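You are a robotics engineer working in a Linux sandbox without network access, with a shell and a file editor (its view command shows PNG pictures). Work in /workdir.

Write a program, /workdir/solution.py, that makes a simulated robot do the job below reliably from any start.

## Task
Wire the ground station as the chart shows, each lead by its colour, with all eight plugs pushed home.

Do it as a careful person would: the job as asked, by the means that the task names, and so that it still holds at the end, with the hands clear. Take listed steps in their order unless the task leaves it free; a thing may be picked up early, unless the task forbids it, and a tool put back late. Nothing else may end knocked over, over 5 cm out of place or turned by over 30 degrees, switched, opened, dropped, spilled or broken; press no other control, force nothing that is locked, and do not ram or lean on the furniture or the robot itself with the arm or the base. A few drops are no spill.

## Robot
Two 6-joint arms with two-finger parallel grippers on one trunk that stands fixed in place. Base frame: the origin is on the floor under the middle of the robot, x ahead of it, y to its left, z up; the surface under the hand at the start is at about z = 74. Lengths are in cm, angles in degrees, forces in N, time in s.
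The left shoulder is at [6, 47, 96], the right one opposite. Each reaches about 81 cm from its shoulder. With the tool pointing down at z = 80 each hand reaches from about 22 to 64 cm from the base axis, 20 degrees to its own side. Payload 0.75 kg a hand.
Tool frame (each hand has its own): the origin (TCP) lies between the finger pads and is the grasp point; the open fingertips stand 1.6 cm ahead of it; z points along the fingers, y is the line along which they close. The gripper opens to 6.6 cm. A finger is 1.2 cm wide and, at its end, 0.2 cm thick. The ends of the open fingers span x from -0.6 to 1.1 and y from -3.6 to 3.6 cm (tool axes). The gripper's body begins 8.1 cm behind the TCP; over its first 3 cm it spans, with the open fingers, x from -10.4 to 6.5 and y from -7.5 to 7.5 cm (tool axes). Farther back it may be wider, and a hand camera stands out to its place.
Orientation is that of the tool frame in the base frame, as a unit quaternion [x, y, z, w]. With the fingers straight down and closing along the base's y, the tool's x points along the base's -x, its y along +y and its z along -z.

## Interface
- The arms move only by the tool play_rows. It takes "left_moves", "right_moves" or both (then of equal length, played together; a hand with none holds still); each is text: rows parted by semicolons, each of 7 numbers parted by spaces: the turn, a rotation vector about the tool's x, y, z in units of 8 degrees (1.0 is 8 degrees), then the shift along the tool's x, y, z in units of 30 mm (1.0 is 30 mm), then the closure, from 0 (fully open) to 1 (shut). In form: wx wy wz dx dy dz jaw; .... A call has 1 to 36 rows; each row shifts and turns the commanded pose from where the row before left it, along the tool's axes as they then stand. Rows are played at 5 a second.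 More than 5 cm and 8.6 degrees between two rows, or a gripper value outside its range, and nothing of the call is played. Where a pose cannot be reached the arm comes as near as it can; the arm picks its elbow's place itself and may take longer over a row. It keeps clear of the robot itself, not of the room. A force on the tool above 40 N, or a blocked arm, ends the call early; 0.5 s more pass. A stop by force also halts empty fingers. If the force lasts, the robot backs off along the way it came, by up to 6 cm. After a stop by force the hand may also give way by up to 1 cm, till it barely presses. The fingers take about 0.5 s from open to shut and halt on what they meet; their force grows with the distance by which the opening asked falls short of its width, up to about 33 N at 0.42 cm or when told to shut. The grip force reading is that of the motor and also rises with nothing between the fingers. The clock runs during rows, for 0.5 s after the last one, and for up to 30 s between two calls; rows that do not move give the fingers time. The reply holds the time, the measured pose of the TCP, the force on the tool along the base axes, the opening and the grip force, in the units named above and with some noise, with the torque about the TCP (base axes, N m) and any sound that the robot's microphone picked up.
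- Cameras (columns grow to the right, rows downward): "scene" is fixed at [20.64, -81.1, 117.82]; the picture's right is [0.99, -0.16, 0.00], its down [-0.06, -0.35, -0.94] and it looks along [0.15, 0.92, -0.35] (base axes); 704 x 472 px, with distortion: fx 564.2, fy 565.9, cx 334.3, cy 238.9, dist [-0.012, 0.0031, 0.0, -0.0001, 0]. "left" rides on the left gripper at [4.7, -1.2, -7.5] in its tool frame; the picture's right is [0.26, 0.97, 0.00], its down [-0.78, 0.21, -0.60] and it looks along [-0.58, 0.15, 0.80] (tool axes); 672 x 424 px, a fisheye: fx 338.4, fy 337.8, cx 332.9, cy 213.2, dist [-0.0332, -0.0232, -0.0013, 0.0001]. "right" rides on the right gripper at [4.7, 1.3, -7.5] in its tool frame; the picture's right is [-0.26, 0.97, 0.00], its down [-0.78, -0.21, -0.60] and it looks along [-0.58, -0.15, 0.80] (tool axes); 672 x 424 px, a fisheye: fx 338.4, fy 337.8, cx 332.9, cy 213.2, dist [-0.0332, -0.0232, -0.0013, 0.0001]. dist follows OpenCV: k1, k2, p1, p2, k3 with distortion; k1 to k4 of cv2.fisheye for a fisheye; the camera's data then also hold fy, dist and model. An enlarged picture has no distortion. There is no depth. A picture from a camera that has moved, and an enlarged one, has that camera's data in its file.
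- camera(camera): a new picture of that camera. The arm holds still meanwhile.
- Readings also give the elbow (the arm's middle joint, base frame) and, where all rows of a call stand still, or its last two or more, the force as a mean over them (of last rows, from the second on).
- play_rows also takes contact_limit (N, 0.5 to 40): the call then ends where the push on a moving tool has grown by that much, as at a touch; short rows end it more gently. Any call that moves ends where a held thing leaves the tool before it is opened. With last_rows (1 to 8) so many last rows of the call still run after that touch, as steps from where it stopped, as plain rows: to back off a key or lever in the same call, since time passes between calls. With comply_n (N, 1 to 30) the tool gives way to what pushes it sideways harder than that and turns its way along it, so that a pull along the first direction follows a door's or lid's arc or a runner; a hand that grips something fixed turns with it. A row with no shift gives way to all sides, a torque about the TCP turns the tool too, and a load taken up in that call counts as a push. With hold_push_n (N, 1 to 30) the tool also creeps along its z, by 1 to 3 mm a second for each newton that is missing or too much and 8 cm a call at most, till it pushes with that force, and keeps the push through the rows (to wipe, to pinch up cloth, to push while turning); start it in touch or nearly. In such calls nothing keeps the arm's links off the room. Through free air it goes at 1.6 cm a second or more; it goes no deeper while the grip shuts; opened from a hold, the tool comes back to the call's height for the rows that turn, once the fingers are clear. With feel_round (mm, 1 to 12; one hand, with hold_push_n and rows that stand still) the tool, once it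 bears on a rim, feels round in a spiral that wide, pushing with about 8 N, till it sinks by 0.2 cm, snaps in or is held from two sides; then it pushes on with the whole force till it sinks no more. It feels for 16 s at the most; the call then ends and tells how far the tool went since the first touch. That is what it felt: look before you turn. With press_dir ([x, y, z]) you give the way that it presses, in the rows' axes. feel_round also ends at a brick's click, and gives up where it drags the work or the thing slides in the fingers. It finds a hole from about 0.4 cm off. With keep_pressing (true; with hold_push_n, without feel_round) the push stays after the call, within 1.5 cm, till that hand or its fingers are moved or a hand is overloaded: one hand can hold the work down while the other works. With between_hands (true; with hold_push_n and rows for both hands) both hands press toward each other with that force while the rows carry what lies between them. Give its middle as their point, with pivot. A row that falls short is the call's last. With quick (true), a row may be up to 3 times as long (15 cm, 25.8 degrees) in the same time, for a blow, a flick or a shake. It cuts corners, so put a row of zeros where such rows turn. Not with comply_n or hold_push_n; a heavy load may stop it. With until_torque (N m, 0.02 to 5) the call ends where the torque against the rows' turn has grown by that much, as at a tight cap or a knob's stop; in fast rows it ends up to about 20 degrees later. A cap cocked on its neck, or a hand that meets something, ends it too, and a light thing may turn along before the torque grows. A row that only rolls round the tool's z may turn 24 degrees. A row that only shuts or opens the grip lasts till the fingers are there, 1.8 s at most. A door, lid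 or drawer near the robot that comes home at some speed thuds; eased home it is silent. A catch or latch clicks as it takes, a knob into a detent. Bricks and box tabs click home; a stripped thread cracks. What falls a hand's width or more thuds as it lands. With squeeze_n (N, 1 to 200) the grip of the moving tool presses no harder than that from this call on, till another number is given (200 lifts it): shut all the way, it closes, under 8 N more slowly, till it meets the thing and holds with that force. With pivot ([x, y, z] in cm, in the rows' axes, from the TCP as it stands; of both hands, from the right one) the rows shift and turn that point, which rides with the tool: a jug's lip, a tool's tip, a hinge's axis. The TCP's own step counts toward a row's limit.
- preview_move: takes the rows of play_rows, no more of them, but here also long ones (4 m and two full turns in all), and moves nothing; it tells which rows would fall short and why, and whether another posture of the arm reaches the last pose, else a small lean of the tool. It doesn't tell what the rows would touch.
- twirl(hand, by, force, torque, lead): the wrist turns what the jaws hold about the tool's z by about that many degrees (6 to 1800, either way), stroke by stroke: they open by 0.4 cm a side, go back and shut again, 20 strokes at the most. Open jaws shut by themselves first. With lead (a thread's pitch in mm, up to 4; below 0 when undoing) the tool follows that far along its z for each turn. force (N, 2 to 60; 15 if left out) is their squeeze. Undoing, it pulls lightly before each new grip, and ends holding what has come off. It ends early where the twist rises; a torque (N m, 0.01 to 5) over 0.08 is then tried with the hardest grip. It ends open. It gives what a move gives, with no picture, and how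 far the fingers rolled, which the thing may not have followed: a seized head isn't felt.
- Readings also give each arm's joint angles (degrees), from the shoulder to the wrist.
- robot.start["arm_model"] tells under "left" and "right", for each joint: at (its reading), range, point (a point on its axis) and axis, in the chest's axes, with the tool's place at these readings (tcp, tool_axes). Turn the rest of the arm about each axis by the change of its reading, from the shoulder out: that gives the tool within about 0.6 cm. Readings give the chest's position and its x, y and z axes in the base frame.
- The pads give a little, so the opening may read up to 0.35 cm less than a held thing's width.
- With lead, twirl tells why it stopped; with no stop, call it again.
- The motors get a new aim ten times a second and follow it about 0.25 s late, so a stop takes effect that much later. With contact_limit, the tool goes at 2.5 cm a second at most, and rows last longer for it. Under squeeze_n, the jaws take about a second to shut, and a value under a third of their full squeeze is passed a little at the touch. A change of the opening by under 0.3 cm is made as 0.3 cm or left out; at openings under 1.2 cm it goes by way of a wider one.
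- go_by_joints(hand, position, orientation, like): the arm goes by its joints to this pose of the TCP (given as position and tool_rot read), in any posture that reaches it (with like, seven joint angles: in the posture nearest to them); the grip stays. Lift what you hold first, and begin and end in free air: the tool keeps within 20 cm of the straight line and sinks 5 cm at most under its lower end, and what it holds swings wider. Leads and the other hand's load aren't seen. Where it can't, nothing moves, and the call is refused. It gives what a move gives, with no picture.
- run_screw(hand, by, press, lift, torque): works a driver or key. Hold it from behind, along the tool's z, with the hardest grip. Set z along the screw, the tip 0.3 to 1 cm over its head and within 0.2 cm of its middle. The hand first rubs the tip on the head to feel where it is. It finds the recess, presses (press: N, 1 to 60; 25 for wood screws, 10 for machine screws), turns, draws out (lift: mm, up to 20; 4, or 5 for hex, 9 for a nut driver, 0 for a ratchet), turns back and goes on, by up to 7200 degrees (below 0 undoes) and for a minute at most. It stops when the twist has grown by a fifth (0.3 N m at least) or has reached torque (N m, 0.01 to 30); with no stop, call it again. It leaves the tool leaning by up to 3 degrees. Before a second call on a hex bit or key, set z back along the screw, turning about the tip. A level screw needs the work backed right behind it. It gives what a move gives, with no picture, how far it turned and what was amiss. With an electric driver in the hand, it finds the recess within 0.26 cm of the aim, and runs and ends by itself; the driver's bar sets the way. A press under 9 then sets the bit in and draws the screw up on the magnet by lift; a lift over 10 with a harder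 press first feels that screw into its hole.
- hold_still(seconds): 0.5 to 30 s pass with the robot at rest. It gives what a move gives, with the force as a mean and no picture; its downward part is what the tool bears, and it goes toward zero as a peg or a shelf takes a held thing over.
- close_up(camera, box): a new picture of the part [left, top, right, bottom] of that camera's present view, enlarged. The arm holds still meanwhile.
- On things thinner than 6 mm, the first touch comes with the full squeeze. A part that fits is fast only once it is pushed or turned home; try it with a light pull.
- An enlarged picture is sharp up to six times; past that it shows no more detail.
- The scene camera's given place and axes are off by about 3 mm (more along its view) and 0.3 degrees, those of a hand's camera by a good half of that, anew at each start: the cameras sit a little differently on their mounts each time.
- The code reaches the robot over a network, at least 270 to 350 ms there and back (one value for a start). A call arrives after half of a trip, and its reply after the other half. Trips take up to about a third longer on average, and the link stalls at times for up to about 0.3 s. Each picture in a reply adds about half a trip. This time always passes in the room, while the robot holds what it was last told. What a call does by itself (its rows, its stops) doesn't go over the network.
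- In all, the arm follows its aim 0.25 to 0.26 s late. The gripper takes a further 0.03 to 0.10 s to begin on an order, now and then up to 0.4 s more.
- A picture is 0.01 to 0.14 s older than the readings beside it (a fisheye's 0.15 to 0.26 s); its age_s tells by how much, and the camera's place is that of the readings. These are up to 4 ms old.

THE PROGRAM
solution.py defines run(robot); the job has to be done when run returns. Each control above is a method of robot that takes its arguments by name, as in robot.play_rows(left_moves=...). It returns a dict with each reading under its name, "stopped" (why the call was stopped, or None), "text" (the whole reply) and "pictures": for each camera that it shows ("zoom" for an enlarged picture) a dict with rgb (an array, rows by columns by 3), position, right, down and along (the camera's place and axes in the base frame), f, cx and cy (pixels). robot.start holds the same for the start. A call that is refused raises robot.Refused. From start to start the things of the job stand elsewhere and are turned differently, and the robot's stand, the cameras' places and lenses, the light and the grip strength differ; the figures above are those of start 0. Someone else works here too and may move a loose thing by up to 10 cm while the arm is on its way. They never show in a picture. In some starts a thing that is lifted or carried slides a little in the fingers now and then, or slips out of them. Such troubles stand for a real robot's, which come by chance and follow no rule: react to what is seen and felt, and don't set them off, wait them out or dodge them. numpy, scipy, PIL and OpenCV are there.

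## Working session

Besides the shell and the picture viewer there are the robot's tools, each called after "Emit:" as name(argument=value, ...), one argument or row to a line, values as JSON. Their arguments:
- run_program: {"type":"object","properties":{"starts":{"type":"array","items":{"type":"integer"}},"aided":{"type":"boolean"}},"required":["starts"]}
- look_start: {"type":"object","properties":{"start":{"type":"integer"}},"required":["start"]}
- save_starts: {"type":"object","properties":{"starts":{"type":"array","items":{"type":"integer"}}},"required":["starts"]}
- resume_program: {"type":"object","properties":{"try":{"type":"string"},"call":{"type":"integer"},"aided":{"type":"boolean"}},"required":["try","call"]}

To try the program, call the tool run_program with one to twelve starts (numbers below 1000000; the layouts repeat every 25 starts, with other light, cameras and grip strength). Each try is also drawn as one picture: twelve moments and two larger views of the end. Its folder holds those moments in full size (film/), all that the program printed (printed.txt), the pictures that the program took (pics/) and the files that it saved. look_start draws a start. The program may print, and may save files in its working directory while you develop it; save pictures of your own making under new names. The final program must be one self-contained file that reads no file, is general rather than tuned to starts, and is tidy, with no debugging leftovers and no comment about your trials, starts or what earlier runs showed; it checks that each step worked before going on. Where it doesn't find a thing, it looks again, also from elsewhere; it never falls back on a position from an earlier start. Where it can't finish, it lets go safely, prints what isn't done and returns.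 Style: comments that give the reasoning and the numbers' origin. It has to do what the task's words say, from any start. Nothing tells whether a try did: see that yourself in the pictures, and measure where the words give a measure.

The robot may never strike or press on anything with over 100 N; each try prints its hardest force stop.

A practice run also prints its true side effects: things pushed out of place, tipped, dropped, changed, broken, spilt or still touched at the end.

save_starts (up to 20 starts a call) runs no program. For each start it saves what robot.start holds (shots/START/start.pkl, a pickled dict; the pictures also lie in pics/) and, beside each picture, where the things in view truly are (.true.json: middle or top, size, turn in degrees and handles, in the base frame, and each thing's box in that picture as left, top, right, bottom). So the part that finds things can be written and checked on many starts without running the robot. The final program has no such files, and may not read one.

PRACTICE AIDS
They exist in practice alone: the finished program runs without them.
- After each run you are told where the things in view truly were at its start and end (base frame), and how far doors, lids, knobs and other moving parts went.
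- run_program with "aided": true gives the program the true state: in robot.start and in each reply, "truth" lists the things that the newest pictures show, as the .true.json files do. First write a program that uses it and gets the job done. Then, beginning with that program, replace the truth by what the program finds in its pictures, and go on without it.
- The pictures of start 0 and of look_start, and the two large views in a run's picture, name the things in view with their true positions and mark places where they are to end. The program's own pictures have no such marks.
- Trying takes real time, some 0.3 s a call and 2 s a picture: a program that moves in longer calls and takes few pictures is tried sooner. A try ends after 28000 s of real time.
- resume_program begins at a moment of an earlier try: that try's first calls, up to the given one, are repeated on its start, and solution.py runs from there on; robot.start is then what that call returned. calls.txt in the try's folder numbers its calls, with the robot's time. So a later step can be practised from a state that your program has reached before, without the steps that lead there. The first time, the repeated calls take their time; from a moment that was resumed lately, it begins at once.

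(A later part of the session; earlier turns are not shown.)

View /workdir/pics/a.png

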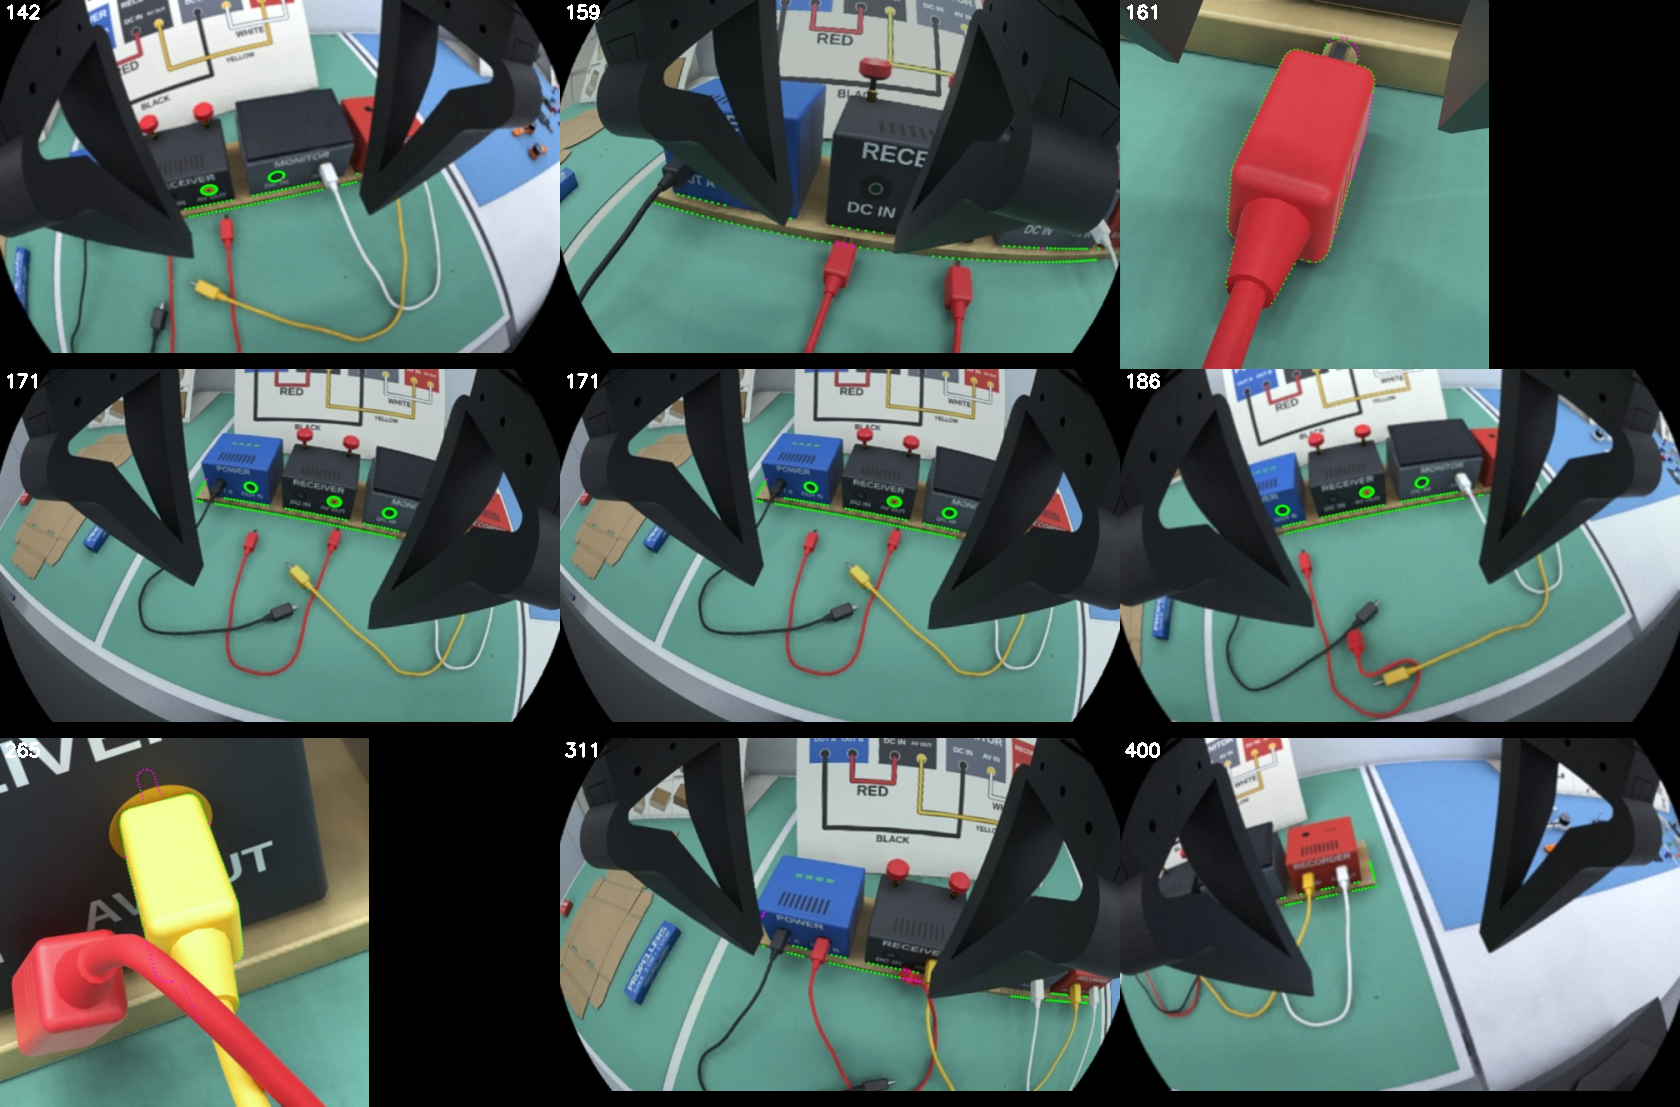

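```bash
cd /workdir; cat > dev/L.sh <<'E'
#!/bin/bash
awk -F'[][]' -v a=$2 -v b=$3 '$2>=a && $2<=b' /workdir/runs/$1/log.txt | grep -vE "${5:-orient}"| sed -E 's/np.float64//; s/  +/ /g'| cut -c1-${4:-150}
E
chmod +x dev/L.sh; dev/L.sh 018_start27 231 280 130 'orient|order'; dev/L.sh 018_start29 274 290 130 'orient|order';  python - <<'E'
import cv2,numpy as np,os,glob
def get(r,n,w=560):
    have=sorted(int(os.path.basename(f)[:-4]) for f in glob.glob(f'/workdir/runs/{r}/ov/*.jpg'));n=max(h for h in have if h<=n)
    i=cv2.imread(f'/workdir/runs/{r}/ov/{n:03d}.jpg');h=int(w*.66);s=min(w/i.shape[1],h/i.shape[0]);i=cv2.resize(i,None,fx=s,fy=s,interpolation=cv2.INTER_AREA);o=np.zeros((h,w,3),np.uint8);o[:i.shape[0],:i.shape[1]]=i[:h,:w];cv2.putText(o,f'{r[9:]}:{n}',(4,18),0,0.6,(255,255,255),2);return o
L=[('27',233),('27',235),('27',260),('27',264),('27',276),('29',277),('29',279),('37',233),('37',244)]
ims=[get('018_start'+r,n) for r,n in L]
os.remove('pics/a.png');cv2.imwrite('pics/a.png',np.vstack([np.hstack(ims[k:k+3]) for k in range(0,9,3)]))
E
```

```text
[231] loose red(-10,17,81:0.95) black(-6,23,39:0.89)
[231] ===== red [-10.2 17.1] left 15 POWER OUT B
[233] loose red(-10,17,78:1.17) black(-6,23,39:0.69)
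[235] plug [(46, 107), (12, 19), (5, 18)] [ 0.19 0.16 -0.09 -0.25 2.62 1.81]
[235] SNAG MONITOR DC IN 0.31 0.79
[236] down [-1. -0.1 7.9] [ 0. -0.05 -0.15]
[237] width 1.29
[237] DRAG [-11. 24.]
[244] TEXT heard: thud
[244] FAILED the plug had to be drawn clear first
[246] loose red(-9,21,54:0.99) black(-6,23,45:1.15)
[246] relay 10.4
[246] ===== red [-8.9 21. ] left 25 [-11. 25.5]
[248] loose red(-9,21,54:1.19) black(-6,23,45:1.12)
[250] plug [(90, 105), (14, 14), (0, 8)] [ 0.21 0.08 -0.13 -3.5 2.46 0.62]
[251] down [ 0.1 -1.8 4.1] [ 0.14 -0.19 -0.01]
[252] width 1.46
[260] loose red(-12,26,60:0.97) black(-10,27,57:0.83)
[260] ===== red [-11.7 25.8] left 25 POWER OUT B
[262] loose red(-12,26,60:1.19) black(-10,26,60:1.10)
[264] plug [(82, 104), (16, 16), (2, 13)] [ 0.24 0.14 -0.19 0.32 3.45 0.54]
[264] SNAG MONITOR DC IN 0.31 2.4
[265] down [-5. -0.8 16.5] [-0.11 -0.14 -0.93]
[266] width 1.27
[266] DRAG [-17. 22.5]
[272] FAILED the plug had to be drawn clear first
[274] loose red(-16,24,60:0.97) black(-9,26,51:1.06)
[274] ===== black [-9.2 25.5] left 25 POWER OUT A
[276] loose red(-15,24,60:1.03) black(-9,25,54:1.19)
[278] plug [(72, 104), (10, 16), (3, 14)] [ 0.04 -0.03 -0.12 0.77 1.62 -0.69]
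[279] down [-1.5 -0.3 5.2] [0.04 0. 0.01]
[280] width 1.29
[274] loose black(-20,12,-171:0.82)
[274] ===== black [-19.6 11.5] left 35 MONITOR DC IN
[276] loose black(-20,12,-174:0.98)
[278] plug [(30, 107), (10, 11), (0, 6)] [-0.04 0.05 0.01 2.33 0.16 -2.73]
[279] down [-1.5 2.4 4.7] [ 0.16 -0.05 -0.02]
[280] width 1.82
[280] DRAG [-19. 6.]
[288] FAILED the plug had to be drawn clear first
[288] UNWIND
```

View /workdir/pics/a.png

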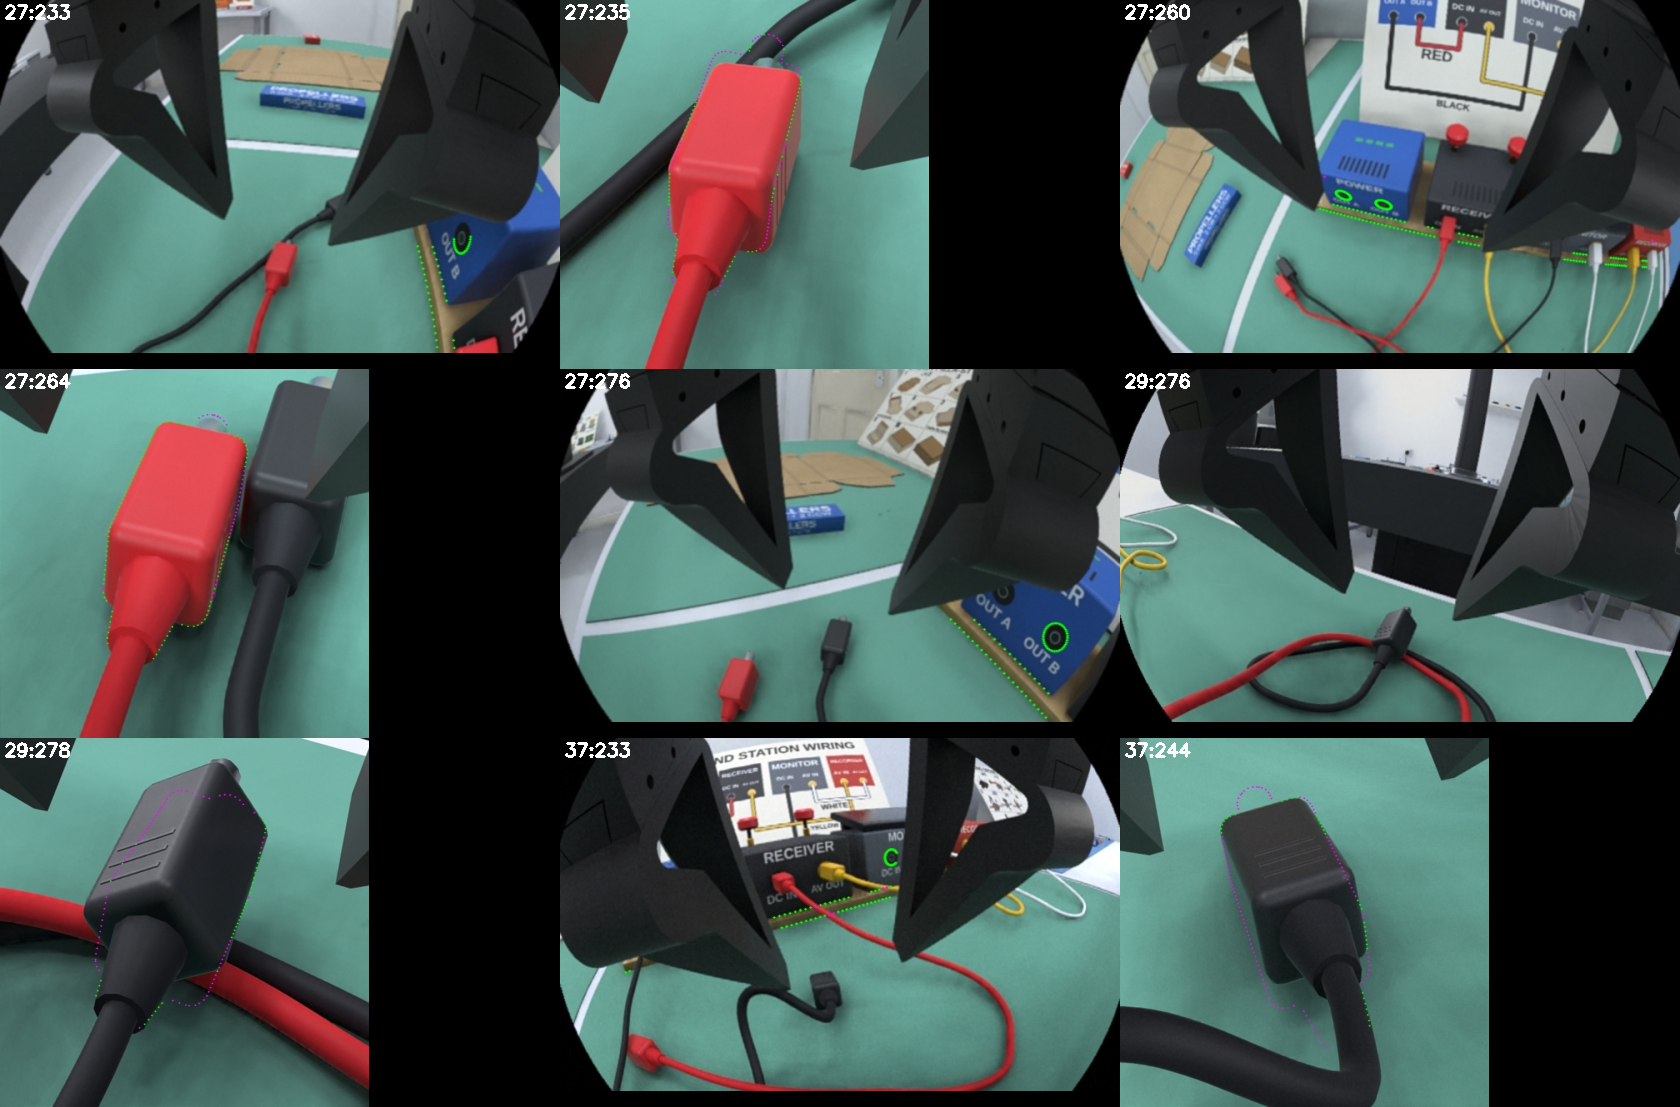

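```bash
cd /workdir/dev && cp part1.py part1_v5.py && cp part2.py part2_v5.py && wc -l part1.py part2.py dbg.py mock.py && cat dbg.py
```

```text
  693 part1.py
  677 part2.py
   80 dbg.py
   56 mock.py
 1506 total
"""Development wrapper: logs views and fits of core."""
import sys,os,pickle,builtins,traceback
import numpy as np,cv2
np.set_printoptions(precision=2,suppress=True,linewidth=250)
def load():
    src=''.join(open('/workdir/dev/'+f+os.environ.get('VER','')+'.py').read() for f in('part1','part2'))
    open('/workdir/dev/core.py','w').write(src) if os.access('/workdir/dev/core.py',os.W_OK) else None
    import types
    m=types.ModuleType('core');m.CALLS=[0];m.note=lambda *a:None
    import linecache;linecache.cache['core']=(len(src),None,src.splitlines(True),'core')
    exec(compile(src,'core','exec'),m.__dict__);return m
def overlay(v,lasts):
    im=np.clip(v.rgb[...,::-1],0,255).astype(np.uint8).copy()
    for f,m,c,px,*_ in lasts:
        for b,g in zip(px,m):cv2.circle(im,tuple((b*16).astype(int)),16,(0,255,0) if g else (255,0,255),-1,cv2.LINE_AA,4)
    return np.ascontiguousarray(im[::-1,::-1])
def slim(r):
    r=dict(r)
    if r.get('pictures'):
        r['pictures']={k:{**p,'rgb':cv2.imencode('.png',p['rgb'],[cv2.IMWRITE_PNG_COMPRESSION,1])[1]} for k,p in r['pictures'].items()}
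    return r
def fat(r):
    for p in (r.get('pictures') or {}).values():p['rgb']=cv2.imdecode(p['rgb'],1)
    return r
class Spy:
    def __init__(s,robot,m,replay):
        s.r=robot;s.m=m;s.Refused=robot.Refused;s.t=0;s.pic=None;s.truth=None;s.upto=0;s.tape=open('tape.pkl','wb')
        if replay:
            s.old=open('/workdir/runs/'+replay[0]+'/tape.pkl','rb');s.upto=replay[1];s.start=fat(pickle.load(s.old))
        else:s.start=robot.start
        pickle.dump(slim(s.start),s.tape);m.LIVE=lambda:m.CALLS[0]>=s.upto
    def __getattr__(s,n):
        def g(**k):
            if s.m.CALLS[0]<s.upto:
                r=fat(pickle.load(s.old));assert r['call'][0]==n,(r['call'],n)
            else:r=getattr(s.r,n)(**k)
            pickle.dump({**slim(r),'call':(n,k)},s.tape);s.tape.flush()
            s.m.CALLS[0]+=1;s.t=r.get('t',s.t)
            if r.get('pictures'):s.pic=list(r['pictures'].values())[0];s.truth=r.get('truth')
            extra=[l for l in r.get('text','').splitlines() if not l.startswith(('left','right','chest','t:','stops so far'))] if n in('play_rows','go_by_joints') else []
            if extra:s.m.note('TEXT',' | '.join(extra)[:300])
            return r
        return g
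def run(robot,entry=None,keep=True,replay=None):
    m=load();log=[];spy=Spy(robot,m,replay);out=open('log.txt','w');os.makedirs('ov',exist_ok=True);os.makedirs('raw',exist_ok=True)
    def note(*a):
        if m.LIVE():print(f'[{m.CALLS[0]}]',*a,file=out,flush=True)
    m.note=note
    look=m.Arm.look;fo=m.fit_outline
    def look2(arm,*a,**k):
        v=look(arm,*a,**k);v.n=m.CALLS[0];v.lasts=[]
        cv2.imwrite(f'ov/{v.n:03d}.jpg',overlay(v,[]))
        if keep:
            p=dict(spy.pic);p['rgb']=cv2.imencode('.jpg',p['rgb'],[1,97,cv2.IMWRITE_JPEG_SAMPLING_FACTOR,cv2.IMWRITE_JPEG_SAMPLING_FACTOR_444])[1]
            v.rec=dict(pic=p,blockers=list(v.blockers),camera=arm.camera,pose=arm.pose,read=arm.read,base=arm.base,side=arm.side,joints=arm.joints,mount=arm.mount,opening=arm.opening,truth=spy.truth,fits=[])
            pickle.dump(v.rec,open(f'raw/{v.n:03d}.pkl','wb'))
        return v
    def show(view,last):
        if hasattr(view,'n'):
            view.lasts.append(last);cv2.imwrite(f'ov/{view.n:03d}.jpg',overlay(view,view.lasts))
    m.SHOW=show
    def fo2(view,prior,outline,spread,reaches,*a,**k):
        fo2.last=(np.zeros((0,2)),[],[],[],[],np.zeros(6))
        r=fo(view,prior,outline,spread,reaches,*a,**k)
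        caller=sys._getframe(1).f_code.co_name
        if caller=='fit_station':show(view,fo2.last)
        if caller in('fit_station','sight') and hasattr(view,'rec'):
            view.rec['fits'].append(dict(prior=prior,pose=r.pose,shares=r.shares,doubt=spread,step=r.step,reaches=reaches,caller=caller));pickle.dump(view.rec,open(f'raw/{view.n:03d}.pkl','wb'))
        return r
    fp=m.Job.fit_plug
    def fp2(job,view,colour,prior,doubt,*a,**k):
        both=fp(job,view,colour,prior,doubt,*a,**k);r=both[0]
        if hasattr(view,'rec'):
            view.rec['fits'].append(dict(prior=prior,pose=r.pose,shares=r.shares,doubt=doubt,step=r.step,colour=colour,caller='plug '+sys._getframe(1).f_code.co_name));pickle.dump(view.rec,open(f'raw/{view.n:03d}.pkl','wb'))
        return both
    m.Job.fit_plug=fp2
    m.Arm.look=look2;m.fit_outline=fo2
    try:(entry or (lambda m,r:m.run(r)))(m,spy)
    except Exception:
        note(traceback.format_exc());print('CRASH')
```

```bash
cd /workdir/dev && sed -n 1,420p part1.py
```

```text
from collections import Counter, namedtuple
from contextlib import suppress
from functools import cache
from itertools import combinations, product

import cv2
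import numpy as np
from scipy.ndimage import gaussian_filter1d, maximum_filter
from scipy.spatial.transform import Rotation

# ---------------------------------------------------------------- the things
TABLE_Z = 74.0
SOCKET_Z = 4.41
SOCKETS = {"POWER OUT A": 21.7, "POWER OUT B": 16.87, "RECEIVER DC IN": 9.5, "RECEIVER AV OUT": 4.63,
           "MONITOR DC IN": -3.38, "MONITOR AV IN": -9.36, "RECORDER AV IN": -16.93, "RECORDER AV OUT": -21.7}
RING = 0.895
BOARD_X, BOARD_Y, BOARD_Z = (-0.4, 9.2), (-26.15, 26.85), 1.0
BOX_DEPTH = 8.0
BOXES = [("blue", 14.04, 24.38, 8.0), ("dark", 1.94, 12.18, 7.4), ("dark", -12.65, 0.08, 7.5), ("red", -24.2, -14.3, 7.4)]

BODY_LONG, BODY_WIDE, BODY_ROUND = 1.3, 0.7, 0.22
BOOT, BOOT_WIDE, BOOT_NARROW, CORD = 1.01, 0.465, 0.30, 0.21
Pin = namedtuple("Pin", "length radius")
PINS = {"black": Pin(1.0, 0.275), "red": Pin(1.0, 0.275), "yellow": Pin(1.4, 0.16), "white": Pin(1.4, 0.16)}

FINGER = np.array([[0.95, 0, 1.65], [-0.2, 0, 1.65], [-3.4, 1.0, -4.7], [-1.8, 0.9, -6.9], [-5.1, 6.0, -7.1], [2.2, 3.8, -4.7],
                   [2.5, 3.0, -5.0], [-3.6, 1.6, -3.4], [0.6, 2.8, -9.0]])


# ---------------------------------------------------------------- frames
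def frame(turn=np.eye(3), shift=(0, 0, 0)):
    pose = np.eye(4)
    pose[:3, :3], pose[:3, 3] = turn, shift
    return pose


def turned(axes, degrees):
    return Rotation.from_euler(axes, degrees, degrees=True).as_matrix()


def place(pose, points):
    return np.asarray(points, float) @ pose[:3, :3].T + pose[:3, 3]


def inverse(pose):
    return frame(pose[:3, :3].T, -pose[:3, :3].T @ pose[:3, 3])


def rotation(degrees):
    return cv2.Rodrigues(np.radians(np.asarray(degrees, float)))[0]


def nudged(pose, twist, pivot=np.zeros(3)):
    """The pose moved by a twist (a shift, then a rotation vector) in its own axes; the turn is about the pivot."""
    turn = rotation(twist[3:])
    return pose @ frame(turn, pivot - turn @ pivot + twist[:3])


def twisted(pose, twist):
    """The pose moved by a twist in the axes that it is given in."""
    return frame(rotation(twist[3:]) @ pose[:3, :3], pose[:3, 3] + twist[:3])


def twist_between(a, b):
    return np.concatenate([b[:3, 3] - a[:3, 3], Rotation.from_matrix(b[:3, :3] @ a[:3, :3].T).as_rotvec(degrees=True)])


def spread(*deviations):
    return np.diag(np.square(deviations, dtype=float))


def turn_between(a, b):
    """The rotation vector in degrees that takes pose a's axes to pose b's, in a's axes."""
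    return Rotation.from_matrix(a[:3, :3].T @ b[:3, :3]).as_rotvec(degrees=True)


def heading(pose):
    return np.degrees(np.arctan2(pose[1, 0], pose[0, 0]))


def apart(a, b):
    return np.linalg.norm(a[:3, 3] - b[:3, 3])


def pose_of_camera(picture):
    return frame(Rotation.from_matrix(np.array([picture[axis] for axis in ("right", "down", "along")]).T).as_matrix(), picture["position"])


def unit(v):
    return v / np.maximum(np.linalg.norm(v, axis=-1, keepdims=True), 1e-9)


def grid(*axes):
    return np.stack(np.meshgrid(*axes, indexing="ij"), -1).reshape(-1, len(axes)).astype(float)


def hull_of(points):
    """Indices of those points (camera frame) that make up their convex outline as the camera sees it."""
    return cv2.convexHull((points[:, :2] / points[:, 2:]).astype(np.float32), returnPoints=False)[:, 0]


def covered(points, body, margin=0.0):
    """Which points (camera frame) line up with a convex body, grown by a margin in radians."""
    corners = body[hull_of(body)]
    corners = corners[:, :2] / corners[:, 2:]
    sides = unit(np.roll(corners, -1, 0) - corners)
    inward = np.stack([-sides[:, 1], sides[:, 0]], 1)
    flat = points[..., :2] / np.maximum(points[..., 2:], 1e-3)
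    return (flat @ inward.T - (corners * inward).sum(1)).min(-1) > -margin


# ---------------------------------------------------------------- pictures
TABLE_RGB = np.array([95.0, 150.0, 138.0])


def ramp(value, none, full):
    return np.clip((value - none) / (full - none), 0, 1)


def likeness(rgb, colour):
    """How much each balanced pixel looks like a colour, from 0 to 1."""
    r, g, b = rgb[..., 0] + 1, rgb[..., 1] + 1, rgb[..., 2] + 1
    green, warm = (g - r) / (g + r), (g - b) / (g + b)
    if colour == "green":
        return ramp(green, 0.09, 0.15) * ramp(warm, -0.12, -0.06) * ramp(g, 45, 70)
    if colour == "red":
        return ramp(green, -0.2, -0.38) * ramp(r, 45, 75)
    if colour == "yellow":
        return ramp(warm, 0.25, 0.42) * ramp(green, -0.3, -0.2) * ramp(r, 50, 80)
    if colour == "white":
        return ramp(np.abs(green), 0.14, 0.07) * ramp(np.abs(warm), 0.15, 0.08) * ramp(g, 75, 110)
    if colour == "blue":
        return ramp((b - r) / (b + r), 0.3, 0.45) * ramp(warm, -0.1, -0.2)
    if colour == "wood":
        return ramp(warm, 0.05, 0.12) * ramp(warm, 0.45, 0.35) * ramp(green, 0.06, 0.0) * ramp(green, -0.25, -0.17)
    dark = ramp(np.maximum(np.maximum(r, g), b), 125, 90)
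    if colour == "dark":
        return dark * ramp(green, -0.3, -0.15) * ramp(warm, -0.25, -0.15)
    return dark * ramp(green, -0.3, -0.15) * ramp(warm, -0.25, -0.15) * np.maximum(ramp(green, 0.19, 0.11), ramp(g, 65, 45))


class View:
    """One picture, with the convex bodies that block its sight. All points are in the camera's frame."""

    def __init__(self, picture, blockers=()):
        rgb = picture["rgb"].astype(np.float32)
        some = rgb[::4, ::4].reshape(-1, 3)
        table = some[(some[:, 1] > 1.3 * some[:, 0]) & (some[:, 1] > some[:, 2]) & (some[:, 1] > 70)]
        if len(table) > 0.02 * len(some):
            rgb *= (TABLE_RGB / np.median(table, 0)).astype(np.float32)
        self.rgb = cv2.GaussianBlur(rgb, (0, 0), 0.6)
        self.f = picture["f"]
        self.focal = np.array([self.f, picture.get("fy", self.f)])
        self.centre = np.array([picture["cx"], picture["cy"]])
        self.fisheye = picture["dist"] if picture.get("model") == "fisheye" else None
        # What reaches behind the lens is out of the picture; pressed forward, it leaves the outline in view as it is.
        self.blockers = [np.maximum(body, [-np.inf, -np.inf, 0.1]) for body in blockers if body[:, 2].max() > 1]

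    def pixels(self, points):
        if self.fisheye is None:
            flat = points[..., :2] / np.maximum(points[..., 2:], 1e-3)
        else:
            aside = np.maximum(np.linalg.norm(points[..., :2], axis=-1, keepdims=True), 1e-9)
            angle = np.minimum(np.arctan2(aside, points[..., 2:]), 1.3)
            flat = points[..., :2] / aside * angle * np.polyval([*self.fisheye[::-1], 1], angle ** 2)
        return flat * self.focal + self.centre

    def shows(self, points, margin=0.015):
        """Which points lie in the picture and not behind a blocker."""
        px = self.pixels(points)
        rows, columns = self.rgb.shape[:2]
        seen = (px > 2).all(-1) & (px < [columns - 3, rows - 3]).all(-1) & (points[..., 2] > 1)
        if self.fisheye is not None:
            seen &= np.linalg.norm(px - self.centre, axis=-1) < 0.48 * columns
        if margin is not None:
            for body in self.blockers:
                seen &= ~covered(points, body, margin)
        return seen

    def sample(self, px, image=None):
        image = self.rgb if image is None else image
        flat = px.reshape(-1, 2).astype(np.float32)
        padded = np.resize(flat, (-(-len(flat) // 1024), 1024, 2))
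        values = cv2.remap(image, padded, None, cv2.INTER_LINEAR, borderMode=cv2.BORDER_REPLICATE)
        return values.reshape(-1, *image.shape[2:])[:len(flat)].reshape(*px.shape[:-1], *image.shape[2:])


# ---------------------------------------------------------------- fitting outlines
Edge = namedtuple("Edge", "points along outward response weight")
Fit = namedtuple("Fit", "pose step doubt shares")


def slope(profile):
    return gaussian_filter1d(profile, 1.0, axis=1, order=1, mode="nearest")


def drop_in(*mix):
    """Response to an edge across which this mix of red, green and blue falls."""
    return lambda profile: -slope(profile @ unit(np.array(mix, float)))


def any_change(profile):
    return np.linalg.norm(slope(profile), axis=-1)


def light_line(profile):
    return -2 * gaussian_filter1d(profile.mean(-1), 1.5, axis=1, order=2, mode="nearest")


def leaving(colour):
    """Response to any change of colour that has the given colour on its inner side."""
    def response(profile):
        like = likeness(profile, colour)
        inner = np.pad(like, ((0, 0), (3, 0)), "edge")[:, :-3]
        outer = np.pad(like, ((0, 0), (0, 3)), "edge")[:, 3:]
        return any_change(profile) * inner * (1 - 0.8 * outer)
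    return response


def line(a, b, outward, response, weight=1.0, spacing=0.5):
    a, b = np.array(a, float), np.array(b, float)
    points = np.linspace(a, b, max(2, int(np.linalg.norm(b - a) / spacing)))
    return Edge(points, np.tile(unit(b - a), (len(points), 1)), np.tile(outward, (len(points), 1)), response, weight)


def circle(centre, radius, response, weight=1.0, count=40):
    angle = np.arange(count) * 2 * np.pi / count
    outward = np.stack([0 * angle, np.cos(angle), np.sin(angle)], 1)
    return Edge(centre + radius * outward, np.cross([1, 0, 0], outward), outward, response, weight)


def find_edge(view, pose, edge, reach, margin):
    """Look across an edge, up to reach (cm) either way. Gives the model points in view, where the picture has
    each, the direction looked along, the pixels to a cm there and how clear the find is (0 to 1)."""
    points = place(pose, edge.points)
    seen = view.shows(points, margin)
    points, turn = points[seen], pose[:3, :3].T
    if not len(points):
        return None
    px = view.pixels(points)
    along = unit(view.pixels(points + 0.01 * edge.along[seen] @ turn) - px)
    normal = along[:, ::-1] * [1, -1]
    normal *= np.sign(((view.pixels(points + 0.01 * edge.outward[seen] @ turn) - px) * normal).sum(1))[:, None]
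    scale = view.f / np.linalg.norm(points, axis=1)
    stride = np.maximum(reach * scale / 12, 0.6)
    steps = np.arange(-14, 15)
    across = px[:, None] + (stride[:, None] * steps)[..., None] * normal[:, None]
    side = (along * np.maximum(stride, 1)[:, None])[:, None]
    response = edge.response(sum(view.sample(across + k * side) for k in (-1, 0, 1)) / 3)
    # Of two like edges the nearer one is meant.
    nearness = np.exp(-0.5 * (steps * (stride / (reach * scale))[:, None]) ** 2)
    best = np.clip((response * nearness)[:, 2:-2].argmax(1) + 2, 2, len(steps) - 3)
    rows = np.arange(len(best))
    best = best + np.stack([response[rows, best + k] for k in (-1, 0, 1)]).argmax(0) - 1
    before, peak, after = (response[rows, best + k] for k in (-1, 0, 1))
    between = np.clip(0.5 * (before - after) / np.minimum(before - 2 * peak + after, -1e-6), -1, 1)
    found = px + normal * ((steps[best] + between) * stride)[:, None]
    return edge.points[seen], found, normal, scale, ramp(peak, 1.5, 5.0)


def fit_outline(view, prior, outline, doubt, reaches, pivot=np.zeros(3), start=None, margin=0.015):
    """Move a model (pose: model to camera) till its outline lies on the picture's edges. outline(pose) gives
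    named edges; doubt is the covariance of the twist about the pivot by which the prior is off. Gives the
    pose and, for each edge, how many of its points are in view and how many of those found their match."""
    step = np.zeros(6) if start is None else np.array(start, float)
    stiffness = np.linalg.inv(doubt)
    for reach in reaches:
        pose = nudged(prior, step, pivot)
        edges = outline(pose)
        finds = {name: find_edge(view, pose, edge, reach, margin) for name, edge in edges.items()}
        finds = {name: find for name, find in finds.items() if find}
        if not finds:
            return Fit(prior, np.zeros(6), doubt, {})
        points, found, normal, scale, clear = (np.concatenate(part) for part in zip(*finds.values()))
        names = np.concatenate([[name] * len(find[0]) for name, find in finds.items()])
        weight = clear * np.concatenate([[4 * edges[name].weight / max(len(find[0]), 20)] * len(find[0]) for name, find in finds.items()])
        noise = np.maximum(reach * scale / 5, 0.6)

        def misfit(trial):
            return ((view.pixels(place(nudged(prior, trial, pivot), points)) - found) * normal).sum(1) / noise

        for softness in (4.0, 2.0, 1.0, 1.0):
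            miss = misfit(step)
            jacobian = np.stack([(misfit(step + 0.01 * axis) - miss) / 0.01 for axis in np.eye(6)], 1)
            trust = (weight / (1 + (miss / softness) ** 2) ** 2)[:, None] * jacobian
            step = step - np.linalg.solve(trust.T @ jacobian + stiffness, trust.T @ miss + stiffness @ step)
        matched = (np.abs(misfit(step)) < 2) & (clear > 0.3)
        shares = {name: (int(matched[names == name].sum()), int((names == name).sum())) for name in finds}
        fit_outline.last = (found, matched, clear, view.pixels(place(nudged(prior, step, pivot), points)), names, step)
    return Fit(nudged(prior, step, pivot), step, np.linalg.inv(trust.T @ jacobian + stiffness), shares)


def matched(fit, *prefixes):
    """How many points of the edges whose names begin so were matched, and which share of those in view that is."""
    counts = [count for name, count in fit.shares.items() if name.startswith(prefixes or "")]
    good, seen = np.sum(counts + [(0, 0)], 0)
    return good, good / max(seen, 1)


# ---------------------------------------------------------------- the station
def socket_centre(name):
    return np.array([0.0, SOCKETS[name], SOCKET_Z])


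def socket_outline(name, enlarged):
    """A socket's printed ring and, for an enlarged picture, the light rim of its hole, which stands out a little."""
    centre = socket_centre(name)
    rim = centre - [0.035, 0, 0]
    if "AV" in name:
        edges = {"ring": circle(centre, RING, drop_in(0.3, 1, -1), 2.0)}
        small = {"rim": circle(rim, 0.298, drop_in(-0.5, -0.3, 1), count=24), "hole": circle(rim, 0.225, drop_in(-1, -1, 0), count=24)}
    else:
        # The receiver's black ring hardly shows on its black case.
        edges = {} if "RECEIVER" in name else {"ring": circle(centre, RING, drop_in(0, -0.5, -1), 2.0)}
        small = {"rim": circle(rim, 0.358, light_line, 2.0)}
    return {f"{part} {name}": edge for part, edge in {**edges, **(small if enlarged else {})}.items()}


def station_outline(free_sockets):
    front, (right, left) = BOARD_X[0], BOARD_Y
    wood = drop_in(1, -0.5, -0.5)
    edges = {"board front": line([front, right, 0], [front, left, 0], [-1, 0, -1], wood),
             "board left": line([0, left, BOARD_Z], [4, left, BOARD_Z], [0, 1, 0], wood, 0.5),
             "board right": line([0, right, BOARD_Z], [4, right, BOARD_Z], [0, -1, 0], wood, 0.5)}
    for index, (_, low, high, _) in enumerate(BOXES):
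        edges[f"box {index}"] = line([0.21, low + 0.5, BOARD_Z], [0.21, high - 0.5, BOARD_Z], [-1, 0, -1], drop_in(0, -1, 0), 0.5)
    for name in free_sockets:
        edges.update(socket_outline(name, False))
    return edges


def station_patches():
    """Points on the station's coloured parts, as (colour, points); each patch counts the same."""
    patches = []
    for colour, low, high, top in BOXES:
        across = np.linspace(low + 0.5, high - 0.5, 4)
        patches.append((colour, np.vstack([grid([0.0], across, [BOARD_Z + 0.5, top - 0.3]), grid([0.6, BOX_DEPTH - 0.6], across, [top])])))
    along = np.linspace(BOARD_Y[0] + 0.5, BOARD_Y[1] - 0.5, 14)
    patches.append(("wood", np.vstack([grid([BOARD_X[0]], along, [BOARD_Z]), grid([0, 2], [BOARD_Y[0] + 0.8, BOARD_Y[1] - 0.8], [BOARD_Z])])))
    patches.append(("green", np.vstack([grid([BOARD_X[0] - 0.7], along, [0]), grid([0, 2], [BOARD_Y[0] - 1, BOARD_Y[1] + 1], [0])])))
    patches.append(("yellow", np.array([socket_centre(name) + [0, dy, 0] for name in SOCKETS if "AV" in name for dy in (-0.5, 0.5)])))
    return patches


def station_scorer(view, blur):
    patches = station_patches()
    maps = {colour: cv2.GaussianBlur(likeness(view.rgb, colour).astype(np.float32), (0, 0), blur) for colour, _ in patches}

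    def score(poses):
        total = 0
        for colour, points in patches:
            seen = np.einsum("hij,nj->hni", poses[:, :3, :3], points) + poses[:, None, :3, 3]
            total = total + np.where(view.shows(seen), view.sample(view.pixels(seen), maps[colour]), 0.3).mean(1)
        return total / len(patches)
    return score


def climb(score, prior, doubt, pivot=np.zeros(3), rounds=8):
    """The twist from the prior that scores best, by drawing ever closer round the best ones so far."""
    random, root = np.random.default_rng(0), np.linalg.cholesky(doubt)
    middle, width = np.zeros(6), np.ones(6)
    for _ in range(rounds):
        draws = middle + width * random.normal(size=(120, 6))
        scores = score(np.array([nudged(prior, root @ draw, pivot) for draw in draws])) - 0.004 * (draws ** 2).sum(1)
        best = draws[np.argsort(-scores)[:12]]
        middle, width = best.mean(0), 0.4 * width + 0.6 * best.std(0)
    return root @ middle


def search_station(view, camera):
    """The station's rough pose on the table, from the colours of its parts."""
    trials = np.array([frame(turned("z", yaw), [x, y, TABLE_Z])
                       for x, y, yaw in grid(np.arange(40, 68, 1.5), np.arange(-30, 30, 1.5), np.arange(-30, 31, 5))])
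    return trials[station_scorer(view, 5)(inverse(camera) @ trials).argmax()]


def fit_station(view, prior, doubt, pivot):
    """The station's pose in the camera's frame. A vague prior is first bettered by the colours of the parts."""
    edges = station_outline(SOCKETS)
    if np.trace(doubt) < 1.5:
        return fit_outline(view, prior, lambda _: edges, doubt, (0.4, 0.25, 0.15, 0.15), pivot)
    start = climb(station_scorer(view, 2.5), prior, doubt, pivot)
    return fit_outline(view, prior, lambda _: edges, doubt, (0.7, 0.5, 0.3, 0.2, 0.15), pivot, start)


# ---------------------------------------------------------------- the plugs
def disc(x, radius):
    angle = np.radians(np.arange(0, 360, 15))
    return np.stack([np.full_like(angle, x), radius * np.cos(angle), radius * np.sin(angle)], 1)


@cache
def plug_parts(colour):
    """Body, boot, pin and the cord's beginning as convex clouds; x runs toward the pin from the body's middle."""
    ball = np.vstack([disc(np.sin(a), np.cos(a)) for a in np.radians(np.arange(-90, 91, 15))])
    corners = grid(*[[BODY_ROUND - half, half - BODY_ROUND] for half in (BODY_LONG, BODY_WIDE, BODY_WIDE)])
    tip, radius, tail = BODY_LONG + PINS[colour].length, PINS[colour].radius, -BODY_LONG - BOOT
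    return {"body": (corners[:, None] + BODY_ROUND * ball).reshape(-1, 3),
            "boot": np.vstack([disc(-BODY_LONG, BOOT_WIDE), disc(tail, BOOT_NARROW)]),
            "pin": np.vstack([disc(BODY_LONG, radius), disc(tip - 0.12, radius), disc(tip, radius - 0.08)]),
            "cord": np.vstack([disc(tail, CORD), disc(tail - 1.2, CORD + 0.05)])}


def plug_outline(colour):
    parts = plug_parts(colour)

    def outline(pose):
        seen = {name: place(pose, cloud) for name, cloud in parts.items()}
        edges = {}
        for name, response, weight in (("body", leaving(colour), 4.0), ("boot", leaving(colour), 1.0), ("pin", any_change, 0.5)):
            corners = parts[name][hull_of(seen[name])]
            sides = np.roll(corners, -1, 0) - corners
            marks = np.concatenate([[0], np.cumsum(np.linalg.norm(sides, axis=1))])
            at = np.arange(0, marks[-1], 0.08)
            side = np.searchsorted(marks, at, "right") - 1
            along = unit(sides[side])
            points = corners[side] + along * (at - marks[side])[:, None]
            bare = ~np.any([covered(place(pose, points), seen[other], 0.004) for other in parts if other != name], 0)
            if bare.any():
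                edges[name] = Edge(points[bare], along[bare], points[bare] - corners.mean(0), response, weight)
```

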